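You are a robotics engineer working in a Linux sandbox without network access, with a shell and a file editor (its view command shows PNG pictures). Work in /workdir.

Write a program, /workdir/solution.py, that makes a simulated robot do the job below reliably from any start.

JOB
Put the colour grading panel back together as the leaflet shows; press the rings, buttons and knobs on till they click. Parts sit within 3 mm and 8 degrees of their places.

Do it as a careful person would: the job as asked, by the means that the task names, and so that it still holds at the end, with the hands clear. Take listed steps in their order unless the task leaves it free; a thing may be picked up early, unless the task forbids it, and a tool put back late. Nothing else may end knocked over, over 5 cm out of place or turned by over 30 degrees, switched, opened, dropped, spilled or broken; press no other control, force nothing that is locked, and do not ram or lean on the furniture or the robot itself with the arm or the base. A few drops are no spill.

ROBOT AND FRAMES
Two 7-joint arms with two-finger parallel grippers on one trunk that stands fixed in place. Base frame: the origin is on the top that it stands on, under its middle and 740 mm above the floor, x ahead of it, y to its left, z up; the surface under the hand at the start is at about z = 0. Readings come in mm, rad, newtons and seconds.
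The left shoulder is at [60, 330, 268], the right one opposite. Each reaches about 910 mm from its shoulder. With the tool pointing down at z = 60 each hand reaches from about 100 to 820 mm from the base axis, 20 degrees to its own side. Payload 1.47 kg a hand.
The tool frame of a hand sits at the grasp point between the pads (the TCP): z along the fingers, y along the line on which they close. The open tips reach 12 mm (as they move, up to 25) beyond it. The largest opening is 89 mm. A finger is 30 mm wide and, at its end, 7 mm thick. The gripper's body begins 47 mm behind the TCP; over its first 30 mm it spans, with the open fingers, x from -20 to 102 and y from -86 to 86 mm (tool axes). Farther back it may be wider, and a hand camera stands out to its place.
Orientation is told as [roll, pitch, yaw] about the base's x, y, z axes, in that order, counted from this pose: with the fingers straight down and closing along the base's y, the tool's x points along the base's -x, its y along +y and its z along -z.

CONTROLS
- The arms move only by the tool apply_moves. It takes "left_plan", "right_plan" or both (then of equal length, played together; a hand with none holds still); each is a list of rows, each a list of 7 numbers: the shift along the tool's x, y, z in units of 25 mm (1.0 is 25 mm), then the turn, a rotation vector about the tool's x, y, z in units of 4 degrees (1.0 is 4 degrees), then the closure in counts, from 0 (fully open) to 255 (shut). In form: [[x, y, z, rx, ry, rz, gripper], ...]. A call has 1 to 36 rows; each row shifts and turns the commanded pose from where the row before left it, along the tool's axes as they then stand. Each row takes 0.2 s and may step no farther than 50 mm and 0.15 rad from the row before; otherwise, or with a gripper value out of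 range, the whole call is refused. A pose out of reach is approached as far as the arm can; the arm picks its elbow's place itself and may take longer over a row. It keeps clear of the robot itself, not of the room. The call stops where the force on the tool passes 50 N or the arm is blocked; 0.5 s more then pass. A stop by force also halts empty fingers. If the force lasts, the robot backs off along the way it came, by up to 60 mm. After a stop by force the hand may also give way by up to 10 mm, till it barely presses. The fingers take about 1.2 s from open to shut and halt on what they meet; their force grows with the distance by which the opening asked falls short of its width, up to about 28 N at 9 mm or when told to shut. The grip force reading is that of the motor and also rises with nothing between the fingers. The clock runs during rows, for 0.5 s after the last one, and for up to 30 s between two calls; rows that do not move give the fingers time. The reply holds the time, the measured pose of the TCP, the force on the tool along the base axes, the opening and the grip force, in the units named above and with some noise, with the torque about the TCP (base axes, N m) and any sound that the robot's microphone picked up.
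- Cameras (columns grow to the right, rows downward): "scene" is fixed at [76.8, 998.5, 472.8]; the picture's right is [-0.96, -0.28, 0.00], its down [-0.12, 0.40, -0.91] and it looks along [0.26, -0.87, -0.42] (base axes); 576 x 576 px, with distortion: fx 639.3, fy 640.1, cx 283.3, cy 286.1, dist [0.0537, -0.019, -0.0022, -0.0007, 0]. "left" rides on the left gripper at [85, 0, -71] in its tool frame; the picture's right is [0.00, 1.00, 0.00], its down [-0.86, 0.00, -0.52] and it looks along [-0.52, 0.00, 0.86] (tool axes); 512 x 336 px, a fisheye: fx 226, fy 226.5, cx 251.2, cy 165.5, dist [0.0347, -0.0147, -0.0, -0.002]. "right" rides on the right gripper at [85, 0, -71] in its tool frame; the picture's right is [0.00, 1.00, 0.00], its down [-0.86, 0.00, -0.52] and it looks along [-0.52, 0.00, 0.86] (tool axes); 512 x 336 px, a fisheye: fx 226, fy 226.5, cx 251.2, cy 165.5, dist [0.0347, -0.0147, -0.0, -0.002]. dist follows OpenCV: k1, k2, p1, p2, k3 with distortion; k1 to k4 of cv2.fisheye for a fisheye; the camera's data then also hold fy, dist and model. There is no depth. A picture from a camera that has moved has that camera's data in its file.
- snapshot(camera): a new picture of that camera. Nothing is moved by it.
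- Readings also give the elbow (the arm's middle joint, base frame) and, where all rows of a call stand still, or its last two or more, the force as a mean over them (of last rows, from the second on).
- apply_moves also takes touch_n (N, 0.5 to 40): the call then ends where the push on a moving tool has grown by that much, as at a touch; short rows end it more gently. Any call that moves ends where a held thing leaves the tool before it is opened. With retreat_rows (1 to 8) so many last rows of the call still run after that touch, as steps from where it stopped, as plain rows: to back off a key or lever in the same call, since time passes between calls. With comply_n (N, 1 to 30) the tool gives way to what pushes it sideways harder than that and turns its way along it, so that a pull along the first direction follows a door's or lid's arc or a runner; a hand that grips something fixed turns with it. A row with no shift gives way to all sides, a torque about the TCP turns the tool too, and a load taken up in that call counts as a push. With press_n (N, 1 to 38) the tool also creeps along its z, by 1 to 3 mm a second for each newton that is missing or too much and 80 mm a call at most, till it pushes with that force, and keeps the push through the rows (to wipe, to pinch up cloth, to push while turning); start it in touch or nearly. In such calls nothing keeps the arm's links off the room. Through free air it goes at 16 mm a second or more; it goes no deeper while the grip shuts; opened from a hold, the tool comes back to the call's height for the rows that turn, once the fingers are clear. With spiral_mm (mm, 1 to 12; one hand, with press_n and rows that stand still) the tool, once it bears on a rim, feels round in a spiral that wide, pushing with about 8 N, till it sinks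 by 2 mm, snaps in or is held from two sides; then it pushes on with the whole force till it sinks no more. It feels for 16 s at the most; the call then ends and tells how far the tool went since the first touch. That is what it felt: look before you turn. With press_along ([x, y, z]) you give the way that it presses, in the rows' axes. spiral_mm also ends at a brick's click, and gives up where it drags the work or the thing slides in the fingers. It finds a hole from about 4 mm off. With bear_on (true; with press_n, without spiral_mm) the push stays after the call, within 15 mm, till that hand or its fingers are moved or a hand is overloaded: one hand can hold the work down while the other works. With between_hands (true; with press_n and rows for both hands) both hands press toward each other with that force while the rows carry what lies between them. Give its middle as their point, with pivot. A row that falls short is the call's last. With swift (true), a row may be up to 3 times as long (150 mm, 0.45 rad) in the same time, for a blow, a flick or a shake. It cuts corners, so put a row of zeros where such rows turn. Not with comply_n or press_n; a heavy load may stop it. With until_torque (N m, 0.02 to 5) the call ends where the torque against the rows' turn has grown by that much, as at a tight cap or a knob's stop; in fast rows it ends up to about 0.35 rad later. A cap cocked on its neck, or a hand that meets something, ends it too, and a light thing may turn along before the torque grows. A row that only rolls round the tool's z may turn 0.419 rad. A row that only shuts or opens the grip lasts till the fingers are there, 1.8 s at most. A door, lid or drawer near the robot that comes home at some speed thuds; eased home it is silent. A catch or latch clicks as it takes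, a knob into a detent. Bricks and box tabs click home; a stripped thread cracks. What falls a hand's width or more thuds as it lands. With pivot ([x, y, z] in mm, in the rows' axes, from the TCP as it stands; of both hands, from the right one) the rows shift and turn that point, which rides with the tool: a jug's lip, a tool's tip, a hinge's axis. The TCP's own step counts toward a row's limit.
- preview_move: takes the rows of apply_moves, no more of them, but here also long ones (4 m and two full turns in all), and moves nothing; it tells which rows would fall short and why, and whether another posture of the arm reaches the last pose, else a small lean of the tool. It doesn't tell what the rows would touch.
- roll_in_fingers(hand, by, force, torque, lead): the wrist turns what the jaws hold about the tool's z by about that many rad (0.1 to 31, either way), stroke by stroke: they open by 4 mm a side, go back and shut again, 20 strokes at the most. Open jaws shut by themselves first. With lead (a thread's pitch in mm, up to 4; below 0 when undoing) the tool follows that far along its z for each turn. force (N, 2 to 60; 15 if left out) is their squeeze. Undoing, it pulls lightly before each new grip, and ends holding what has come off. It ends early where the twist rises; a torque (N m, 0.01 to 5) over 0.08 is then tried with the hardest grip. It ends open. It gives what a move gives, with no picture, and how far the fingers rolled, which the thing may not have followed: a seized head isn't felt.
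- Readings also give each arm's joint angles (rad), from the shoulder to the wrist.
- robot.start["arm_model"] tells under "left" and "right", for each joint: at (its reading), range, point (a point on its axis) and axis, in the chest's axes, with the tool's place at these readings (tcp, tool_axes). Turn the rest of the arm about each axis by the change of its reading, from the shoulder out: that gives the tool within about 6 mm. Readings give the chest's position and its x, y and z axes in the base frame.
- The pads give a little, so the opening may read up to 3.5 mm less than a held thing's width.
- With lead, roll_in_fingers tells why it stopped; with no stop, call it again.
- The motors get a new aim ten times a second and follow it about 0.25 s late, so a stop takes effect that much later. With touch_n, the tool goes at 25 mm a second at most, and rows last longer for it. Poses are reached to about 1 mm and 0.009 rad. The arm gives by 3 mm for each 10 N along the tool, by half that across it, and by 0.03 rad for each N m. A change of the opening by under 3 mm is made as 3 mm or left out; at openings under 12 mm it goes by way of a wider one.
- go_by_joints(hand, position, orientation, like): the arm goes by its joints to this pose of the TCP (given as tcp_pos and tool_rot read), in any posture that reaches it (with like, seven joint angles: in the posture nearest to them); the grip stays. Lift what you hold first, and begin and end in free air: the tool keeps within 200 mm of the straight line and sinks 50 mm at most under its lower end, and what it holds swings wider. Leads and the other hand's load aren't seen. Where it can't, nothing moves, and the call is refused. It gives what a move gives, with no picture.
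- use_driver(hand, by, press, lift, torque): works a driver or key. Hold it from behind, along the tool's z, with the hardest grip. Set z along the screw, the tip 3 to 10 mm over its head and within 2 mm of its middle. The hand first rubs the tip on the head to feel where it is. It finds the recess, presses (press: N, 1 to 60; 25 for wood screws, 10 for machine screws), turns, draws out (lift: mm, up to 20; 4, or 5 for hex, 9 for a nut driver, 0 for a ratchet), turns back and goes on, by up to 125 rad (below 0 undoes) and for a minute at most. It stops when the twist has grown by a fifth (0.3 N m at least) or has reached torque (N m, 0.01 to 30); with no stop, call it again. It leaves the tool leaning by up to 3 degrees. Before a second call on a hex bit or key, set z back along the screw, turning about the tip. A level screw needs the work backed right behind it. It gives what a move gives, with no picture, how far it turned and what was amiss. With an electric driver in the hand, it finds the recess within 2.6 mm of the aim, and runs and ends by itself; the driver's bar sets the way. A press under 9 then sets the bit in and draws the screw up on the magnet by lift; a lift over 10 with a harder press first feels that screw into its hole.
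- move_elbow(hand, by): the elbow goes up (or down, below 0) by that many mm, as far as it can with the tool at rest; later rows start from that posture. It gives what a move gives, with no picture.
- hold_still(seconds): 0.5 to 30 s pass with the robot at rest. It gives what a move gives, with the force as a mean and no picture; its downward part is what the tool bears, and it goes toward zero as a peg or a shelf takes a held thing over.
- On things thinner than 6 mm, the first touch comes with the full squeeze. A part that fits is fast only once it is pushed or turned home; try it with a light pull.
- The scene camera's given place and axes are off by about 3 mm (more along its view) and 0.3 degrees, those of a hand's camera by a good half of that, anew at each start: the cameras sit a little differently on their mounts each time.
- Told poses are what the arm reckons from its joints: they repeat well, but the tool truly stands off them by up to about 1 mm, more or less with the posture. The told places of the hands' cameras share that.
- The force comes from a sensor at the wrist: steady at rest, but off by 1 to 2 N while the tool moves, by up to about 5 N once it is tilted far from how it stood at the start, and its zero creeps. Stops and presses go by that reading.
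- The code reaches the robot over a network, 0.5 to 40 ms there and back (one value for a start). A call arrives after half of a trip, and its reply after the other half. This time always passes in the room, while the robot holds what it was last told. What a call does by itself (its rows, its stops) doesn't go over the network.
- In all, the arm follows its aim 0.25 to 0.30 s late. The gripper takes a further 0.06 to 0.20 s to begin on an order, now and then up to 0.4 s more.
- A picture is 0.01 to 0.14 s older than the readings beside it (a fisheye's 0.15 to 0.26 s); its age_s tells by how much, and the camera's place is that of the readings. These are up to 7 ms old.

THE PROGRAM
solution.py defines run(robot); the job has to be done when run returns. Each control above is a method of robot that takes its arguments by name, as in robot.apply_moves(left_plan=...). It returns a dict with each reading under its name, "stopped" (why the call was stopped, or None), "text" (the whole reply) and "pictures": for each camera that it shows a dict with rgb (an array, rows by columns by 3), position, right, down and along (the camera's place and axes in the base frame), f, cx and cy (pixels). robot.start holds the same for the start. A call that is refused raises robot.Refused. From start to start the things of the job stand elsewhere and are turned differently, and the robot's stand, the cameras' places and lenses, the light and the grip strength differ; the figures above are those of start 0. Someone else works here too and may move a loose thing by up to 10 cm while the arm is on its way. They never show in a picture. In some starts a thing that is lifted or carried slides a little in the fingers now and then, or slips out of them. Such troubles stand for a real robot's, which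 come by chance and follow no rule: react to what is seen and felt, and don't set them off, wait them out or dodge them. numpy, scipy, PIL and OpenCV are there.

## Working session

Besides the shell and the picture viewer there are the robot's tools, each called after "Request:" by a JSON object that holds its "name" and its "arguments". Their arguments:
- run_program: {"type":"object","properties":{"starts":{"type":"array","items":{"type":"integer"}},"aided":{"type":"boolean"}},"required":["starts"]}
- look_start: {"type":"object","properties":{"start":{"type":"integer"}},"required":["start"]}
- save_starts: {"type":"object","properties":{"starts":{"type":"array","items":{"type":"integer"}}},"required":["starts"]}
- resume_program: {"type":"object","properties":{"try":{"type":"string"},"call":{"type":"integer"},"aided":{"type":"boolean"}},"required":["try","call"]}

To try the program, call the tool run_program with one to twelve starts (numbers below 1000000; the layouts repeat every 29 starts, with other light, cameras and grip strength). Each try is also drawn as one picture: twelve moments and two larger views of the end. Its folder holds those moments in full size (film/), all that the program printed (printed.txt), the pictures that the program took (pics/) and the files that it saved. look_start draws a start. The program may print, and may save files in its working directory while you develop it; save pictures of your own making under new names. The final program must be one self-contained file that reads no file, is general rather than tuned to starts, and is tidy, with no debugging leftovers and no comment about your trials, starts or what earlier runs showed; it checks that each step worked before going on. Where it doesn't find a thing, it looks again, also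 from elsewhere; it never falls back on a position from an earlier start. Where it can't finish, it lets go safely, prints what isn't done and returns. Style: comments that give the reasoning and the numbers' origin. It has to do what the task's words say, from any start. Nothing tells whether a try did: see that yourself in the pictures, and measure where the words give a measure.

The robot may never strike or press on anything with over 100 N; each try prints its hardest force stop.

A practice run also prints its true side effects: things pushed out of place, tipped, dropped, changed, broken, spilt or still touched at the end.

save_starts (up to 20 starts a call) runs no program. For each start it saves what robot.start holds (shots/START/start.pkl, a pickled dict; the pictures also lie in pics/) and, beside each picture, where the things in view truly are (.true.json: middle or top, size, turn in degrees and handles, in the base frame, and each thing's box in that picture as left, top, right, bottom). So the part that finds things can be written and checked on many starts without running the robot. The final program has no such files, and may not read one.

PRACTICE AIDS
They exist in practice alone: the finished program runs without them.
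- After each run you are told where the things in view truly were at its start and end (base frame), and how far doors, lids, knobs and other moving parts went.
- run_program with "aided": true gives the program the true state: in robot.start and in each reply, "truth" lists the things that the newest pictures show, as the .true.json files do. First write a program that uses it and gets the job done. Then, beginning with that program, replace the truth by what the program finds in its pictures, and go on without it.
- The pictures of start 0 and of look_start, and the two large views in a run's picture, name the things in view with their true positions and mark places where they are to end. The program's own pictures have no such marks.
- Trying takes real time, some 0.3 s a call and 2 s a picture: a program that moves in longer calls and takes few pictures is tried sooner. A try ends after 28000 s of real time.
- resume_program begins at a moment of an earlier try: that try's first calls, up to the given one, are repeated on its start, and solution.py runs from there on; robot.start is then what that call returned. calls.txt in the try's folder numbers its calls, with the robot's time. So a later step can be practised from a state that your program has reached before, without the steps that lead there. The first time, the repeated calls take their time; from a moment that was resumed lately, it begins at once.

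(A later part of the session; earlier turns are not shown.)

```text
truly, at the start (base frame, mm): grading panel middle [340.0, 0.0, 33.0], turned -90.0 degrees; teal trackball middle [360.0, 335.0, 33.0], turned -90.0 degrees; white trackball middle [445.0, 245.0, 33.0], turned -90.0 degrees; orange trackball middle [211.0, 220.0, 32.0], turned -15.0 degrees; trackball ring middle [270.0, 335.0, 17.0], turned -90.0 degrees; trackball ring middle [360.0, 245.0, 17.0], turned -90.0 degrees; trackball ring middle [450.0, 335.0, 17.0], turned -90.0 degrees; silver panel knob middle [351.0, -400.0, 19.0], turned -37.0 degrees; silver panel knob middle [397.0, -355.0, 19.0], turned 9.0 degrees; red panel knob middle [495.0, -246.0, 19.0], turned -25.0 degrees; green panel knob middle [312.0, -390.0, 19.0], turned 6.0 degrees; blue panel knob middle [461.0, -376.0, 19.0], turned 1.0 degrees; silver panel knob middle [553.0, -337.0, 10.0], turned -95.0 degrees; white panel button middle [275.0, -457.0, 6.0], turned 125.0 degrees; yellow panel button middle [202.0, -310.0, 16.0], turned -26.0 degrees; red panel button middle [218.0, -362.0, 16.0], turned 38.0 degrees
truly, at the end (base frame, mm): grading panel middle [340.0, 0.0, 33.0], turned -90.0 degrees; teal trackball middle [295.0, 116.0, 42.0], turned 154.0 degrees; white trackball middle [294.0, 1.0, 42.0], turned -157.0 degrees; orange trackball middle [294.0, -114.0, 42.0], turned -45.0 degrees; trackball ring middle [294.0, -115.0, 51.0], turned 10.0 degrees; trackball ring middle [294.0, 115.0, 51.0], turned -173.0 degrees; trackball ring middle [294.0, 0.0, 51.0], turned -100.0 degrees; silver panel knob middle [351.0, -400.0, 19.0], turned -37.0 degrees; silver panel knob middle [397.0, -355.0, 19.0],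 turned 9.0 degrees; red panel knob middle [495.0, -246.0, 19.0], turned -25.0 degrees; green panel knob middle [312.0, -390.0, 19.0], turned 6.0 degrees; blue panel knob middle [461.0, -376.0, 19.0], turned 1.0 degrees; silver panel knob middle [553.0, -337.0, 10.0], turned -95.0 degrees; white panel button middle [275.0, -457.0, 6.0], turned 125.0 degrees; yellow panel button middle [202.0, -310.0, 16.0], turned -26.0 degrees; red panel button middle [218.0, -362.0, 16.0], turned 38.0 degrees
orange ball: the orange ball has slipped out of the fingers
white ball: the white ball has slipped out of the fingers
teal ball: the teal ball has slipped out of the fingers
silver ring: the silver ring has slipped out of the fingers
silver ring: the silver ring has slipped out of the fingers
silver ring: the silver ring has slipped out of the fingers
Not done: white button, yellow button, red button, green button, white button, silver knob, silver knob, red knob, green knob, blue knob, silver knob
clock 493 calls 297 pics 62 real 1008 cpu 103

start 53: the program ran to its end; ended at 1306 s after 503 calls; force stops 0; side effects: gp ball orange on the floor; picture: runs/024_start53/film.png
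truly, at the start (base frame, mm): grading panel middle [340.0, 100.0, 33.0], turned -90.0 degrees; teal trackball middle [360.0, 435.0, 33.0], turned -90.0 degrees; white trackball middle [445.0, 345.0, 33.0], turned -90.0 degrees; orange trackball middle [192.0, 264.0, 32.0], turned 160.0 degrees; trackball ring middle [270.0, 435.0, 17.0], turned -90.0 degrees; trackball ring middle [360.0, 345.0, 17.0], turned -90.0 degrees; trackball ring middle [457.0, 454.0, 17.0], turned 21.0 degrees; silver panel knob middle [466.0, -308.0, 19.0], turned 128.0 degrees; silver panel knob middle [496.0, -126.0, 19.0], turned 149.0 degrees; red panel knob middle [383.0, -137.0, 19.0], turned 41.0 degrees; green panel knob middle [297.0, -179.0, 19.0], turned -55.0 degrees; blue panel knob middle [508.0, -172.0, 19.0], turned 140.0 degrees; silver panel knob middle [385.0, -187.0, 19.0], turned 92.0 degrees; white panel button middle [251.0, -291.0, 16.0], turned -127.0 degrees; red panel button middle [309.0, -329.0, 12.0], turned -120.0 degrees; green panel button middle [152.0, -142.0, 6.0], turned 94.0 degrees
truly, at the end (base frame, mm): grading panel middle [340.0, 100.0, 33.0], turned -90.0 degrees; teal trackball middle [294.0, 214.0, 42.0], turned -99.0 degrees; white trackball middle [294.0, 100.0, 42.0], turned 130.0 degrees; trackball ring middle [270.0, 435.0, 17.0], turned -90.0 degrees; trackball ring middle [360.0, 345.0, 17.0], turned -90.0 degrees; trackball ring middle [457.0, 454.0, 17.0], turned 21.0 degrees; silver panel knob middle [466.0, -308.0, 19.0], turned 128.0 degrees; silver panel knob middle [496.0, -126.0, 19.0], turned 149.0 degrees; red panel knob middle [383.0, -137.0, 19.0], turned 41.0 degrees; green panel knob middle [297.0, -179.0, 19.0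], turned -55.0 degrees; blue panel knob middle [508.0, -172.0, 19.0], turned 140.0 degrees; silver panel knob middle [385.0, -187.0, 19.0], turned 92.0 degrees; white panel button middle [251.0, -291.0, 16.0], turned -127.0 degrees; yellow panel button middle [82.0, -146.0, 6.0], turned -150.0 degrees; red panel button middle [308.0, -329.0, 12.0], turned -120.0 degrees; green panel button middle [152.0, -142.0, 6.0], turned 94.0 degrees
orange ball: the orange ball has slipped out of the fingers
white ball: the white ball wasn't between the fingers
white ball: the white ball has slipped out of the fingers
teal ball: the teal ball has slipped out of the fingers
Traceback (most recent call last):
  File "solution.py", line 2323, in run
    try: (globals().get('experiment') or _run0)(_Robot(robot))
         ~~~~~~~~~~~~~~~~~~~~~~~~~~~~~~~~~~~~~~^^^^^^^^^^^^^^^
  File "solution.py", line 2227, in run
    job.assemble()
    ~~~~~~~~~~~~^^
  File "solution.py", line 2207, in assemble
    self.fill(seat)
    ~~~~~~~~~^^^^^^
  File "solution.py", line 2164, in fill
    if not next(searches, False):
           ~~~~^^^^^^^^^^^^^^^^^
  File "solution.py", line 1823, in searches
    self.look_over(np.array([x, y * hand.side, 0.0]))
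    ~~~~~~~~~~~~~~^^^^^^^^^^^^^^^^^^^^^^^^^^^^^^^^^^^
  File "solution.py", line 1801, in look_over
    self.note_parts([self.view_of(hand, at_height(point, MAT_TOP), height=150.0)], on_panel=True)
                     ~~~~~~~~~~~~^^^^^^^^^^^^^^^^^^^^^^^^^^^^^^^^^^^^^^^^^^^^^^^
  File "solution.py", line 1707, in view_of
    return hand.look()
           ~~~~~~~~~^^
  File "solution.py", line 2300, in _look
    rep = self.robot.snapshot(camera=self.name); pic = rep["pictures"][self.name]; _TR[0] = rep.get('truth')
  File "solution.py", line 2311, in w
    if _CLK[0] > _LIMIT[0]: raise RuntimeError('DEV clock limit')
                            ^^^^^^^^^^^^^^^^^^^^^^^^^^^^^^^^^^^^^
RuntimeError: DEV clock limit

clock 1306 calls 504 pics 155 real 2856 cpu 741

start 61: the program ran to its end; ended at 535 s after 335 calls; force stops 0; side effects: none; picture: runs/024_start61/film.png
truly, at the start (base frame, mm): grading panel middle [403.0, 89.0, 33.0], turned 101.0 degrees; teal trackball middle [360.0, 435.0, 33.0], turned -90.0 degrees; white trackball middle [445.0, 345.0, 33.0], turned -90.0 degrees; orange trackball middle [63.0, 234.0, 22.0], turned 178.0 degrees; trackball ring middle [284.0, 428.0, 17.0], turned -49.0 degrees; trackball ring middle [360.0, 345.0, 17.0], turned -90.0 degrees; trackball ring middle [435.0, 445.0, 17.0], turned 102.0 degrees; silver panel knob middle [435.0, -187.0, 19.0], turned 167.0 degrees; silver panel knob middle [492.0, -311.0, 19.0], turned -38.0 degrees; red panel knob middle [416.0, -291.0, 19.0], turned 35.0 degrees; green panel knob middle [248.0, -287.0, 19.0], turned -14.0 degrees; blue panel knob middle [410.0, -135.0, 19.0], turned 150.0 degrees; silver panel knob middle [473.0, -247.0, 19.0],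 turned 2.0 degrees; white panel button middle [218.0, -209.0, 16.0], turned 138.0 degrees; yellow panel button middle [193.0, -268.0, 16.0], turned 8.0 degrees; red panel button middle [308.0, -309.0, 16.0], turned -29.0 degrees
truly, at the end (base frame, mm): grading panel middle [403.0, 88.0, 33.0], turned 101.0 degrees; teal trackball middle [469.0, -16.0, 42.0], turned -43.0 degrees; white trackball middle [448.0, 97.0, 42.0], turned -81.0 degrees; orange trackball middle [427.0, 210.0, 42.0], turned 51.0 degrees; trackball ring middle [448.0, 97.0, 51.0], turned -130.0 degrees; trackball ring middle [427.0, 210.0, 51.0], turned 106.0 degrees; trackball ring middle [469.0, -16.0, 51.0], turned 69.0 degrees; silver panel knob middle [435.0, -187.0, 19.0], turned 167.0 degrees; silver panel knob middle [492.0, -311.0, 19.0], turned -38.0 degrees; red panel knob middle [416.0, -291.0, 19.0], turned 35.0 degrees; green panel knob middle [248.0, -287.0, 19.0], turned -13.0 degrees; blue panel knob middle [410.0, -135.0, 19.0], turned 150.0 degrees; silver panel knob middle [473.0, -247.0, 19.0], turned 2.0 degrees; white panel button middle [218.0, -209.0, 16.0], turned 138.0 degrees; yellow panel button middle [193.0, -268.0, 16.0], turned 8.0 degrees; red panel button middle [308.0, -309.0, 16.0], turned -29.0 degrees
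teal ball: the teal ball has slipped out of the fingers
white ball: the white ball has slipped out of the fingers
orange ball: the orange ball has slipped out of the fingers
silver ring: the silver ring has slipped out of the fingers
silver ring: the silver ring has slipped out of the fingers
silver ring: the silver ring has slipped out of the fingers
Not done: white button, yellow button, red button, green button, white button, silver knob, silver knob, red knob, green knob, blue knob, silver knob
clock 536 calls 335 pics 70 real 996 cpu 62

start 67: the program ran to its end; ended at 666 s after 383 calls; force stops 0; side effects: none; picture: runs/024_start67/film.png
truly, at the start (base frame, mm): grading panel middle [359.0, 151.0, 33.0], turned 97.0 degrees; teal trackball middle [234.0, 484.0, 32.0], turned 56.0 degrees; white trackball middle [396.0, 392.0, 33.0], turned -91.0 degrees; orange trackball middle [172.0, 252.0, 32.0], turned 63.0 degrees; trackball ring middle [126.0, 168.0, 14.0], turned -91.0 degrees; trackball ring middle [311.0, 393.0, 17.0], turned -91.0 degrees; trackball ring middle [403.0, 482.0, 17.0], turned -91.0 degrees; silver panel knob middle [440.0, -175.0, 19.0], turned -90.0 degrees; silver panel knob middle [377.0, -140.0, 19.0], turned -84.0 degrees; red panel knob middle [284.0, -214.0, 19.0], turned -92.0 degrees; green panel knob middle [162.0, -205.0, 19.0], turned 166.0 degrees; blue panel knob middle [392.0, -262.0, 19.0], turned -112.0 degrees; silver panel knob middle [314.0, -151.0, 19.0], turned 23.0 degrees; white panel button middle [158.0, -98.0, 16.0], turned 164.0 degrees; yellow panel button middle [234.0, -146.0, 16.0], turned -40.0 degrees; red panel button middle [136.0, -55.0, 16.0], turned -79.0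 degrees
truly, at the end (base frame, mm): grading panel middle [356.0, 152.0, 33.0], turned 96.0 degrees; teal trackball middle [414.0, 41.0, 42.0], turned -67.0 degrees; white trackball middle [402.0, 156.0, 42.0], turned -124.0 degrees; orange trackball middle [391.0, 271.0, 42.0], turned -178.0 degrees; trackball ring middle [402.0, 156.0, 51.0], turned -147.0 degrees; trackball ring middle [414.0, 42.0, 51.0], turned -133.0 degrees; trackball ring middle [390.0, 271.0, 51.0], turned -6.0 degrees; silver panel knob middle [440.0, -175.0, 19.0], turned -90.0 degrees; silver panel knob middle [377.0, -140.0, 19.0], turned -84.0 degrees; red panel knob middle [284.0, -214.0, 19.0], turned -92.0 degrees; green panel knob middle [162.0, -205.0, 19.0], turned 166.0 degrees; blue panel knob middle [392.0, -262.0, 19.0], turned -112.0 degrees; silver panel knob middle [314.0, -151.0, 19.0], turned 23.0 degrees; white panel button middle [158.0, -98.0, 16.0], turned 164.0 degrees; yellow panel button middle [234.0, -146.0, 16.0], turned -40.0 degrees; red panel button middle [136.0, -55.0, 16.0], turned -79.0 degrees
teal ball: the teal ball has slipped out of the fingers
white ball: the white ball has slipped out of the fingers
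orange ball: the orange ball has slipped out of the fingers
silver ring: the silver ring has slipped out of the fingers
silver ring: the silver ring has moved
silver ring: the silver ring has slipped out of the fingers
silver ring: the silver ring is no longer where it was
silver ring: the silver ring has slipped out of the fingers
Not done: white button, yellow button, red button, green button, white button, silver knob, silver knob, red knob, green knob, blue knob, silver knob
clock 666 calls 383 pics 84 real 1469 cpu 143

start 68: the program ran to its end; ended at 1306 s after 500 calls; force stops 0; side effects: gp ball orange on the floor; picture: runs/024_start68/film.png
truly, at the start (base frame, mm): grading panel middle [411.0, 196.0, 33.0], turned 83.0 degrees; teal trackball middle [360.0, 535.0, 33.0], turned -90.0 degrees; white trackball middle [445.0, 445.0, 33.0], turned -90.0 degrees; orange trackball middle [197.0, 426.0, 32.0], turned -34.0 degrees; trackball ring middle [222.0, 323.0, 17.0], turned -146.0 degrees; trackball ring middle [360.0, 445.0, 17.0], turned -90.0 degrees; trackball ring middle [450.0, 535.0, 17.0], turned -90.0 degrees; silver panel knob middle [442.0, -38.0, 19.0], turned 3.0 degrees; silver panel knob middle [415.0, -81.0, 19.0], turned 163.0 degrees; red panel knob middle [514.0, -48.0, 19.0], turned -152.0 degrees; green panel knob middle [172.0, -140.0, 10.0], turned -89.0 degrees; blue panel knob middle [337.0, -119.0, 19.0], turned 6.0 degrees; silver panel knob middle [509.0, -115.0, 19.0], turned 100.0 degrees; white panel button middle [199.0, -23.0, 16.0], turned 103.0 degrees; yellow panel button middle [183.0, -73.0, 12.0], turned -151.0 degrees; red panel button middle [303.0, -206.0, 16.0], turned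 -138.0 degrees
truly, at the end (base frame, mm): grading panel middle [411.0, 196.0, 33.0], turned 83.0 degrees; teal trackball middle [444.0, 77.0, 42.0], turned 136.0 degrees; white trackball middle [457.0, 191.0, 42.0], turned 161.0 degrees; orange trackball middle [-175.0, -1014.0, -718.0], turned 137.0 degrees; trackball ring middle [222.0, 323.0, 17.0], turned -146.0 degrees; trackball ring middle [394.0, 435.0, 17.0], turned -92.0 degrees; trackball ring middle [450.0, 535.0, 17.0], turned -90.0 degrees; silver panel knob middle [442.0, -38.0, 19.0], turned 3.0 degrees; silver panel knob middle [415.0, -81.0, 19.0], turned 163.0 degrees; red panel knob middle [514.0, -48.0, 19.0], turned -152.0 degrees; green panel knob middle [172.0, -140.0, 10.0], turned -89.0 degrees; blue panel knob middle [337.0, -119.0, 19.0], turned 6.0 degrees; silver panel knob middle [509.0, -115.0, 19.0], turned 100.0 degrees; white panel button middle [199.0, -23.0, 16.0], turned 103.0 degrees; yellow panel button middle [183.0, -73.0, 12.0], turned -152.0 degrees; red panel button middle [303.0, -206.0, 16.0], turned -138.0 degrees
teal ball: the teal ball has slipped out of the fingers
white ball: the white ball has slipped out of the fingers
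orange ball: the orange ball has slipped out of the fingers
Traceback (most recent call last):
  File "solution.py", line 2323, in run
    try: (globals().get('experiment') or _run0)(_Robot(robot))
         ~~~~~~~~~~~~~~~~~~~~~~~~~~~~~~~~~~~~~~^^^^^^^^^^^^^^^
  File "solution.py", line 2227, in run
    job.assemble()
    ~~~~~~~~~~~~^^
  File "solution.py", line 2207, in assemble
    self.fill(seat)
    ~~~~~~~~~^^^^^^
  File "solution.py", line 2164, in fill
    if not next(searches, False):
           ~~~~^^^^^^^^^^^^^^^^^
  File "solution.py", line 1823, in searches
    self.look_over(np.array([x, y * hand.side, 0.0]))
    ~~~~~~~~~~~~~~^^^^^^^^^^^^^^^^^^^^^^^^^^^^^^^^^^^
  File "solution.py", line 1801, in look_over
    self.note_parts([self.view_of(hand, at_height(point, MAT_TOP), height=150.0)], on_panel=True)
                     ~~~~~~~~~~~~^^^^^^^^^^^^^^^^^^^^^^^^^^^^^^^^^^^^^^^^^^^^^^^
  File "solution.py", line 1707, in view_of
    return hand.look()
           ~~~~~~~~~^^
  File "solution.py", line 2300, in _look
    rep = self.robot.snapshot(camera=self.name); pic = rep["pictures"][self.name]; _TR[0] = rep.get('truth')
  File "solution.py", line 2311, in w
    if _CLK[0] > _LIMIT[0]: raise RuntimeError('DEV clock limit')
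                            ^^^^^^^^^^^^^^^^^^^^^^^^^^^^^^^^^^^^^
RuntimeError: DEV clock limit

clock 1306 calls 501 pics 155 real 2762 cpu 687

start 69: the program ran to its end; ended at 598 s after 369 calls; force stops 0; side effects: none; picture: runs/024_start69/film.png
truly, at the start (base frame, mm): grading panel middle [335.0, 133.0, 32.0], turned 0.0 degrees; teal trackball middle [360.0, 435.0, 33.0], turned -90.0 degrees; white trackball middle [445.0, 345.0, 33.0], turned -90.0 degrees; orange trackball middle [246.0, 312.0, 32.0], turned 1.0 degrees; trackball ring middle [270.0, 435.0, 17.0], turned -90.0 degrees; trackball ring middle [360.0, 345.0, 17.0], turned -90.0 degrees; trackball ring middle [450.0, 435.0, 17.0], turned -90.0 degrees; silver panel knob middle [378.0, -345.0, 10.0], turned -2.0 degrees; silver panel knob middle [494.0, -187.0, 19.0], turned -53.0 degrees; red panel knob middle [437.0, -306.0, 19.0], turned 66.0 degrees; green panel knob middle [166.0, -233.0, 9.0], turned 168.0 degrees; blue panel knob middle [516.0, -134.0, 19.0], turned -46.0 degrees; silver panel knob middle [341.0, -313.0, 19.0], turned -20.0 degrees; white panel button middle [275.0, -302.0, 16.0], turned 28.0 degrees; yellow panel button middle [117.0, -136.0, 6.0], turned -175.0 degrees; red panel button middle [162.0, -128.0, 6.0], turned -36.0 degrees
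truly, at the end (base frame, mm): grading panel middle [335.0, 133.0, 32.0], turned 0.0 degrees; teal trackball middle [219.0, 88.0, 40.0], turned -124.0 degrees; white trackball middle [334.0, 87.0, 41.0], turned -63.0 degrees; orange trackball middle [449.0, 87.0, 42.0], turned -114.0 degrees; trackball ring middle [450.0, 86.0, 51.0], turned -78.0 degrees; trackball ring middle [220.0, 88.0, 49.0], turned -129.0 degrees; trackball ring middle [335.0, 87.0, 50.0], turned -30.0 degrees; silver panel knob middle [378.0, -345.0, 10.0], turned -2.0 degrees; silver panel knob middle [494.0, -187.0, 19.0], turned -53.0 degrees; red panel knob middle [437.0, -306.0, 19.0], turned 66.0 degrees; green panel knob middle [166.0, -233.0, 9.0], turned 168.0 degrees; blue panel knob middle [516.0, -134.0, 19.0], turned -46.0 degrees; silver panel knob middle [341.0, -313.0, 19.0], turned -20.0 degrees; white panel button middle [275.0, -302.0, 16.0], turned 28.0 degrees; yellow panel button middle [117.0, -136.0, 6.0], turned -175.0 degrees; red panel button middle [162.0, -128.0, 6.0], turned -36.0 degrees
teal ball: the teal ball has slipped out of the fingers
orange ball: the orange ball has slipped out of the fingers
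white ball: the white ball has slipped out of the fingers
silver ring: the silver ring has slipped out of the fingers
silver ring: the silver ring has slipped out of the fingers
silver ring: the silver ring is no longer where it was
silver ring: the silver ring has slipped out of the fingers
silver ring: the silver ring has slipped out of the fingers
silver ring: the silver ring is no longer where it was
Not done: white button, yellow button, red button, green button, white button, silver knob, silver knob, red knob, green knob, blue knob, silver knob
clock 598 calls 369 pics 83 real 1230 cpu 154
```

```bash
cd /workdir && ls runs | tail -20 && wc -l src/*.py && for s in 49 51 53 68; do echo "=== $s"; grep -n "INJECT" runs/024_start$s/log.txt; tail -5 runs/024_start$s/printed.txt; done
```

```text
021_start39
021_start40
021_start42
021_start43
021_start44
021_start48
022_start40
023_start40
024_start45
024_start46
024_start47
024_start49
024_start50
024_start51
024_start52
024_start53
024_start61
024_start67
024_start68
024_start69
   260 src/a_head.py
   366 src/b_view.py
   319 src/c_fit.py
   206 src/d_find.py
   202 src/e_hand.py
   293 src/f_plan.py
   588 src/g_job.py
  2234 total
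=== 49
15:[  98.9 #57] INJECT orange ball 22 37 [219.8 -93.6 110.3]
49:[ 154.2 #93] INJECT white ball 4 34 [462.7 123.7 124.8]
79:[ 215.2 #130] INJECT teal ball 11 29 [231.  189.9 109.7]
    if _CLK[0] > _LIMIT[0]: raise RuntimeError('DEV clock limit')
                            ^^^^^^^^^^^^^^^^^^^^^^^^^^^^^^^^^^^^^
RuntimeError: DEV clock limit

clock 1309 calls 528 pics 162 real 2998 cpu 645
=== 51
16:[  91.6 #55] INJECT orange ball 6 37 [166.4  64.8 125.2]
544:[ 567.5 #206] INJECT white ball 19 34 [391.5  74.6 125.4]
595:[ 642.4 #249] INJECT teal ball 3 25 [177.  204.2 108.8]
    if _CLK[0] > _LIMIT[0]: raise RuntimeError('DEV clock limit')
                            ^^^^^^^^^^^^^^^^^^^^^^^^^^^^^^^^^^^^^
RuntimeError: DEV clock limit

clock 1303 calls 500 pics 154 real 2904 cpu 736
=== 53
16:[  92.3 #57] INJECT orange ball 4 32 [162.5 181.9 109.9]
565:[ 594.4 #221] INJECT white ball 4 34 [461.7 275.5 126.3]
602:[ 632.6 #241] INJECT teal ball 14 29 [388.3 256.2 111.2]
    if _CLK[0] > _LIMIT[0]: raise RuntimeError('DEV clock limit')
                            ^^^^^^^^^^^^^^^^^^^^^^^^^^^^^^^^^^^^^
RuntimeError: DEV clock limit

clock 1306 calls 504 pics 155 real 2856 cpu 741
=== 68
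15:[  94.7 #55] INJECT teal ball 13 50 [302.4 366.9 110.3]
49:[ 148.7 #91] INJECT white ball 20 35 [516.6 250.3 125.8]
78:[ 222.9 #126] INJECT orange ball 14 43 [350.9 465.2 109.8]
    if _CLK[0] > _LIMIT[0]: raise RuntimeError('DEV clock limit')
                            ^^^^^^^^^^^^^^^^^^^^^^^^^^^^^^^^^^^^^
RuntimeError: DEV clock limit

clock 1306 calls 501 pics 155 real 2762 cpu 687
```

```bash
cd /workdir && cat src/a_head.py && cat dev/slip.py dev/br.py dev/hooks.py
```

```text
"""Puts the colour grading panel together: balls, rings, buttons, knobs, in the leaflet's order.

Lengths are in mm, angles in rad, forces in N; places are in the base frame unless said otherwise.
"""
import contextlib
import functools
import heapq
import itertools
from dataclasses import dataclass, field

import cv2
import numpy as np
from numpy.lib.stride_tricks import sliding_window_view
from scipy.optimize import least_squares
from scipy.spatial.transform import Rotation

# ---------------------------------------------------------------- the things of the job
# Sizes were measured on the things themselves, by touch and by triangulation.
MAT_TOP = 10.3
MAT_HALF = np.array([170.0, 420.0])
PANEL_TOP = MAT_TOP + 34.0
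PANEL_HALF = np.array([175.0, 100.0])

# Half width, half height of each kind of part.
SIZE = {"ball": (22.0, 22.0), "ring": (29.0, 6.5), "button": (9.5, 6.0), "knob": (10.0, 8.5)}
RING_BORE = 19.3
# The height of a part's middle when it is home. Before the click it rests 1.5 mm higher.
SEATED = {"ball": 42.0, "ring": 50.8, "button": 50.6, "knob": 52.8}
# Radius and top of what takes it: the collar round a well, a square stem, a shaft.
POSTS = {"ring": (25.5, 50.3), "button": (5.7, 51.0), "knob": (3.0, 55.0)}
# How far the finger tips reach past its middle: far enough to hold it, and still clear of the panel.
GRIP_DEPTH = {"ball": 4.5, "ring": 2.5, "button": 2.5, "knob": 3.0}

# The leaflet's steps 2 to 5, in its order: the kit's parts of each kind, and their seats (u, v) in
# the panel's frame. u runs the way the labels read, v from the wells toward the knobs.
KIT = {"ball": ["teal", "white", "orange"],
       "ring": ["silver"] * 3,
       "button": ["white", "yellow", "red", "green", "white"],
       "knob": ["silver", "silver", "red", "green", "blue", "silver"]}
SEATS = {"ball": [(114.0 * i, -46.0) for i in (-1, 0, 1)],
         "ring": [(114.0 * i, -46.0) for i in (-1, 0, 1)],
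         "button": [(56.0 * i, 22.0) for i in range(-2, 3)],
         "knob": [(56.0 * i - 140, 72.0) for i in range(6)]}
HUES = {"red": 0, "orange": 22, "yellow": 49, "green": 138, "teal": 182, "blue": 224}     # degrees

# The printed labels are flat and sharp, so they are the panel's landmarks:
# middle of the ink (u, v), half length, half height.
LABELS = np.array([
    [-139.9, 53.2, 20.0, 2.6], [-84.3, 53.2, 20.0, 2.6], [-28.4, 53.2, 7.7, 2.6],
    [27.9, 53.2, 13.0, 2.6], [83.4, 53.0, 9.8, 2.6], [139.7, 53.4, 8.3, 2.6],
    [-111.7, 5.2, 10.5, 2.6], [-56.6, 5.2, 11.0, 2.6], [-0.9, 5.2, 10.0, 2.6],
    [55.7, 5.2, 10.5, 2.6], [111.6, 5.3, 10.5, 2.6],
    [-113.9, -84.6, 27.0, 3.7], [-0.4, -84.6, 27.0, 3.7], [114.3, -84.6, 32.0, 3.7]])

BASES = {"left": np.array([60.0, 330.0]), "right": np.array([60.0, -330.0])}
UP = np.array([0.0, 0.0, 1.0])
DOWN = np.diag([-1.0, 1.0, -1.0])      # the tool's axes at roll = pitch = yaw = 0


# ---------------------------------------------------------------- geometry
def norm(v):
    return np.linalg.norm(v, axis=-1)


def unit(v):
    return v / np.maximum(norm(v), 1e-9)[..., None]


def wrap(angle):
    return (angle + np.pi) % (2 * np.pi) - np.pi


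def heading(v):
    return np.arctan2(v[1], v[0])


def level(angle):
    """The horizontal unit vector of this heading."""
    return np.array([np.cos(angle), np.sin(angle), 0.0])


def turn(rotvec):
    return cv2.Rodrigues(np.asarray(rotvec, float))[0]


def rotvec(axes):
    return Rotation.from_matrix(axes).as_rotvec()


def swing(a, b):
    """The rotation vector of the shortest turn that takes the unit vector a to b."""
    axis = np.cross(a, b)
    return unit(axis) * np.arctan2(norm(axis), a @ b)


def at_height(xy, z):
    xy = np.asarray(xy, float)[..., :2]
    return np.concatenate([xy, np.broadcast_to(z, xy.shape[:-1])[..., None]], -1)


def corners(low, high):
    return np.array(list(itertools.product(*zip(low, high))), float)


def beyond(excess):
    """The signed distance to a box, from how far a point exceeds it along each of its axes."""
    return norm(np.maximum(excess, 0)) + np.minimum(excess.max(-1), 0)


@dataclass
class Pose:
    """Where the tool is: its TCP and its axes (columns)."""
    point: np.ndarray
    axes: np.ndarray

    def shifted(self, by):
        return Pose(self.point + by, self.axes)

    def back(self, mm):
        """The same, drawn back along the fingers."""
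        return self.shifted(-mm * self.axes[:, 2])

    def place(self, local):
        return self.point + local @ self.axes.T

    def holds(self, part):
        """This part, in the tool's frame."""
        return part.moved((part.middle - self.point) @ self.axes, self.axes.T @ part.axes)

    def carries(self, held):
        """A part given in the tool's frame, in the base frame."""
        return held.moved(self.place(held.middle), self.axes @ held.axes)


def attitude(yaw, lean=np.zeros(3)):
    """The tool's axes when turned by yaw and then leant by a level rotation vector.
    At yaw 0 the camera is on the tool's side toward -x."""
    return turn(lean) @ turn(UP * yaw) @ DOWN


def yaw_and_lean(axes):
    lean = swing(-UP, axes[:, 2])
    return heading(-(turn(-lean) @ axes)[:, 0]), lean


@dataclass
class Plate:
    """A level rectangle: the mat or the panel."""
    middle: np.ndarray
    yaw: float
    half: np.ndarray
    top: float

    def axes(self):
        return turn(UP * self.yaw)

    def place(self, uv, above=0.0):
        return at_height(self.middle + np.asarray(uv) @ self.axes()[:2, :2].T, self.top + above)

    def local(self, points):
        return (points[..., :2] - self.middle) @ self.axes()[:2, :2]

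    def outside(self, points):
        """How far outside the outline these points lie (below 0: inside)."""
        return beyond(np.abs(self.local(points)) - self.half)

    def distance(self, points):
        return beyond(np.stack([self.outside(points), points[..., 2] - self.top], -1))


@dataclass(eq=False)
class Part:
    """A loose part. The third column of its axes points out of its top."""
    kind: str
    colour: str
    middle: np.ndarray
    axes: np.ndarray
    score: float = 0.0        # how well its edges fit the pictures
    share: float = 0.0        # the same, as a share of what perfect edges would give
    lead: float = 0.0         # by how much it beats the best of the quite different poses
    views: list = field(default_factory=list)
    promise: float = 0.0      # how much it looked like a part in the survey
    examined: bool = False    # it has been seen from close by
    doubtful: bool = False    # it didn't show in a close view of its neighbour

    def tilt(self):
        return np.arccos(np.clip(self.axes[2, 2], -1, 1))

    def moved(self, middle, axes):
        return Part(self.kind, self.colour, middle, axes)

    def distance(self, points):
        """How far these points are from the part (below 0: inside)."""
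        wide, high = SIZE[self.kind]
        q = np.abs((points - self.middle) @ self.axes)
        if self.kind == "ball":
            return norm(q) - wide
        across = q[..., :2] if self.kind == "button" else norm(q[..., :2])[..., None]
        return beyond(np.concatenate([across - wide, q[..., 2:] - high], -1))


def reach_along(kind, axes, direction):
    """How far a part with these axes reaches from its middle in this direction."""
    wide, high = SIZE[kind]
    x, y, z = np.moveaxis(np.abs(direction @ axes), -1, 0)
    if kind == "ball":
        return wide + 0 * z
    return high * z + wide * (x + y if kind == "button" else np.hypot(x, y))


def hull_points(part):
    wide, high = SIZE[part.kind]
    if part.kind == "button":
        points = corners([-wide, -wide, -high], [wide, wide, high])
    else:
        rim = np.array([level(a) for a in np.arange(16) * np.pi / 8]) * wide
        rows = [(np.cos(a), np.sin(a)) for a in np.linspace(-1.3, 1.3, 5)] if part.kind == "ball" else [(1, -1), (1, 1)]
        points = np.vstack([rim * r + UP * high * z for r, z in rows])
    return part.middle + points @ part.axes.T


# ---------------------------------------------------------------- the gripper's shape
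def tip_reach(opening):
    """How far the finger tips reach beyond the TCP: they swing on 55 mm links (12 to 25 mm)."""
    return np.sqrt(55.0 ** 2 - (opening / 2 - 9) ** 2) - 29.8


def finger_boxes(opening):
    """Boxes (low, high) in tool axes round the pad, its backing and the links of both fingers."""
    tip, y = tip_reach(opening), opening / 2
    one = [([-15, y, tip - 42], [15, y + 7, tip]),
           ([-9, y + 7, tip - 42], [9, y + 13, tip - 6]),
           ([-13, y - 2, tip - 56], [13, y + 22, tip - 38]),
           ([-13, min(y, 20), -95], [13, y + 42, tip - 52])]
    return one + [([a[0], -b[1], a[2]], [b[0], -a[1], b[2]]) for a, b in one]


def box_points(low, high, spacing):
    counts = np.ceil(np.subtract(high, low) / spacing).astype(int) + 1
    return np.array(list(itertools.product(*(np.linspace(*side) for side in zip(low, high, counts)))))


CAMERA = np.array([85.0, 0.0, -71.0])
WRIST = 270.0      # from the TCP back to the wrist's joints
# The gripper's body, the boxes of the camera and the cable on it, and the arm up to the wrist.
BODY = np.vstack([box_points([-20, -55, -77], [21, 55, -47], 30), box_points([75, -22, -95], [108, 22, -64], 22),
                  box_points([30, -15, -125], [75, 15, -80], 45), box_points([-62, -25, -117], [-45, 25, -80], 25),
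                  [level(a) * (41 if z > -150 else 55) + UP * z
                   for a in np.arange(12) * np.pi / 6 for z in (-77, -120, -170, -220, -WRIST)]])


@functools.lru_cache(maxsize=None)
def gripper_points(opening):
    """Points all over the gripper, in tool axes. Along the fingers' edges they are only 2 mm apart,
    or the mat's rim could come between them."""
    spacings = [[(5, 7, 11), (30, 7, 2)], [(9, 7, 12), (18, 7, 3)], [26], [45]] * 2
    return np.vstack([BODY] + [box_points(*box, spacing) for box, some in zip(finger_boxes(opening), spacings)
                               for spacing in some])


# injected slips: every part of these kinds is let go once, somewhere on its way
import random as _rnd
_SLIP = dict(kinds=SLIP_KINDS, done=set())
_ins0 = Job.insert
def _ins(self, hand, seat):
    key = (seat.kind, seat.uv)
    if seat.kind in _SLIP['kinds'] and key not in _SLIP['done']:
        _SLIP['done'].add(key); _SLIP['armed'] = True
    return _ins0(self, hand, seat)
Job.insert = _ins
_mv0 = Hand.move
def _mv(self, poses, exact=True):
    if self.held and _SLIP.pop('armed', None):
        stride = 15 if self.held.kind == 'ball' else 28
        rows = self.rows(poses, stride)
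        k = _rnd.randint(2, max(len(rows) - 3, 2)) if _rnd.random() < .7 else min(_rnd.randint(4, 9), len(rows) - 3)
        for first in range(0, max(k - 20, 0), 20): self.play(rows[first:first + 20]); done = first + 20
        done = 0 if k <= 20 else done
        c = int((89.3 - self.opening - 14) / 0.352)
        self.play(rows[done:k] + [r[:6] + [c] for r in rows[k:k + 5]])
        _say('INJECT', self.held.colour, self.held.kind, k, len(rows), self.pose.point)
        self.play(self.still(7))
        return
    return _mv0(self, poses, exact)
Hand.move = _mv
_td0 = Job.to_do
def _td(self, kinds): return _td0(self, [k for k in kinds if k in DO_KINDS])
Job.to_do = _td
SLIP_KINDS = DO_KINDS = ('ball', 'ring'); _LIMIT[0] = 1300


# ======================= dev hooks
import pickle as _pk, time as _tm, traceback as _tb
_LOG = []
_CLK = [0.0, 0]
_LIMIT = [1350]
def _f(v):
    if isinstance(v, Part): return f"<{v.colour} {v.kind} {v.middle.round(1)} T{np.degrees(v.tilt()):.0f} sh{v.share:.2f} ld{v.lead:.0f} pr{v.promise:.2f}>"
    if isinstance(v, Pose):
        y, l = yaw_and_lean(v.axes); return f"<{v.point.round(1)} y{np.degrees(y):.0f} l{np.degrees(norm(l)):.0f}>"
    if isinstance(v, Grasp): return f"<grasp {_f(v.pose)} w{v.width} o{v.opening} d{v.direct}>"
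    if isinstance(v, Seat): return f"<seat {v.colour} {v.kind} {v.uv[0]:.0f}>"
    if isinstance(v, Hand): return v.name
    if isinstance(v, np.ndarray): return str(v.round(1))
    if isinstance(v, (bool, np.bool_, int, float, str)) or v is None: return str(v)
    return '.'
import builtins as _bi
_OUT = open('log.txt', 'w', buffering=1)
def _say(*a): _bi.print(f"[{_CLK[0]:6.1f} #{_CLK[1]}]", *a, file=_OUT)
def print(*a): _say('!!', *a); _bi.print(*a)
def _wrap(owner, name):
    fn = getattr(owner, name) if owner else globals()[name]
    def w(*a, **k):
        t = _tm.process_time()
        r = fn(*a, **k)
        _say(name, *[x for x in map(_f, a) if x != '.'], '->', _f(r), *([np.round(a[1].joints, 1).tolist()] if name == 'go' else [np.round(a[0].joints, 1).tolist()] if name == 'unwind' else []), f'({_tm.process_time()-t:.1f}s)')
        return r
    if owner: setattr(owner, name, w)
    else: globals()[name] = w
for _n in ('examine', 'pick', 'set_down', 'insert', 'press_home', 'shows', 'go', 'hunt', 'recover', 'find_panel_again', 'put_aside'): _wrap(Job, _n)
_wrap(Hand, 'unwind')
_TR = [None]
def _true(point):
    T = [t for t in (_TR[0] or []) if 'grading' not in t['name']]
    return min(T, key=lambda t: norm(np.array(t['centre']) - point)) if T else None
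_fh0 = fit_held
def fit_held(held, view):
    r = _fh0(held, view); t = _true(Pose(view.tcp, view.tool).place(held.middle))
    _say('held', held.kind, held.middle.round(1), 'seen', r and ((r.middle - held.middle).round(1), 'perp %.1f' % norm(np.cross(r.middle - held.middle, unit(held.middle - CAMERA))), 'T%.0f' % np.degrees(np.pi - r.tilt())), *(('TRUE', ((np.array(t['centre']) - view.tcp) @ view.tool - held.middle).round(1), 'T%s' % t['tilt']) if t else ()))
    return r
_ex0 = Job.examine
def _ex(self, hand, part):
    r = _ex0(self, hand, part); t = _true((r or part).middle)
    if t and (not r or norm(r.middle - t['centre']) > 2.6 or abs(np.degrees(r.tilt()) - t['tilt']) > 8 and r.kind != 'ball' or r.kind not in t['name']): _say('  TRUE', t['name'], t['centre'], 'T', t['tilt'])
    return r
Job.examine = _ex
_np0 = Job.note_parts
def _np(self, *a, **k):
    _np0(self, *a, **k); _say('loose:', *map(_f, self.room.loose))
Job.note_parts = _np
_sp0 = Job.sight_panel
def _sp(self, hand, view):
    old = self.room.panel; r = _sp0(self, hand, view); p = self.room.panel
    _say('sight', r, p.middle.round(2), round(np.degrees(p.yaw), 2), 'd', (p.middle - old.middle).round(2), 'labels', len(read_labels(view, p, 1.5, self.room.seated())))
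    return r
Job.sight_panel = _sp
_sv0 = Job.survey
def _sv(self, *a):
    _sv0(self, *a); r = self.room
    _say('mat', r.mat.middle.round(1), 'panel', r.panel.middle.round(1), round(np.degrees(r.panel.yaw), 1), 'leaf', r.leaflet.foot.round(), 'stands', np.round(r.stands).tolist(), [s.colour[0] for s in self.seats])
    _LOG.append(dict(room=((r.mat.middle, r.mat.yaw), (r.panel.middle, r.panel.yaw), (r.leaflet.foot, r.leaflet.yaw)), cams={h.name: (h.camera.mount, h.camera.gains) for h in self.hands}))
Job.survey = _sv
_look0 = Hand.look
def _look(self):
    rep = self.robot.snapshot(camera=self.name); pic = rep["pictures"][self.name]; _TR[0] = rep.get('truth')
    d = dict(pic); d['truth'] = _TR[0]; d['rgb'] = np.array(d['rgb']); d.update(hand=self.name, tcp=self.pose.point, R=self.pose.axes, width=self.opening, tag='run', call=_CLK[1], held=self.held and (self.held.kind, self.held.colour, self.held.middle, self.held.axes))
    _LOG.append(d)
    return View(pic, self.pose.point, self.pose.axes, self.opening, self.camera)
Hand.look = _look
class _Robot:
    def __init__(s, r): s.r = r; s.start = r.start; s.Refused = r.Refused; s.prev = 0
    def __getattr__(s, n):
        fn = getattr(s.r, n)
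        def w(**k):
            _CLK[1] += 1
            if _CLK[0] > _LIMIT[0]: raise RuntimeError('DEV clock limit')
            r = fn(**k); _CLK[0] = r.get('clock', _CLK[0])
            if n == 'preview_move' and 'short' in r['text']: _say('  preview', r['text'][:150])
            if n == 'apply_moves':
                h = 'left' if 'left_plan' in k else 'right'; o = {a: b for a, b in k.items() if 'plan' not in a}
                ex = [l for l in r['text'].split('\n') if any(w in l for w in ('heard', 'short', 'went since'))]
                if o or r['stopped'] or ex: _say('  call', h, o, r[h + '_tcp_pos'], 'F', r[h + '_ft_force'], 'w', r[h + '_grip_width'], str(r['stopped'])[:110], *[e[:150] for e in ex])
            return r
        return w
_run0 = run
def run(robot):
    t = _tm.time()
    try: (globals().get('experiment') or _run0)(_Robot(robot))
    except Exception: print(_tb.format_exc())
    _pk.dump(_LOG, open('log.pkl', 'wb'))
    print('clock %.0f calls %d pics %d real %.0f cpu %.0f' % (_CLK[0], _CLK[1], len(_LOG), _tm.time() - t, _tm.process_time()))
```

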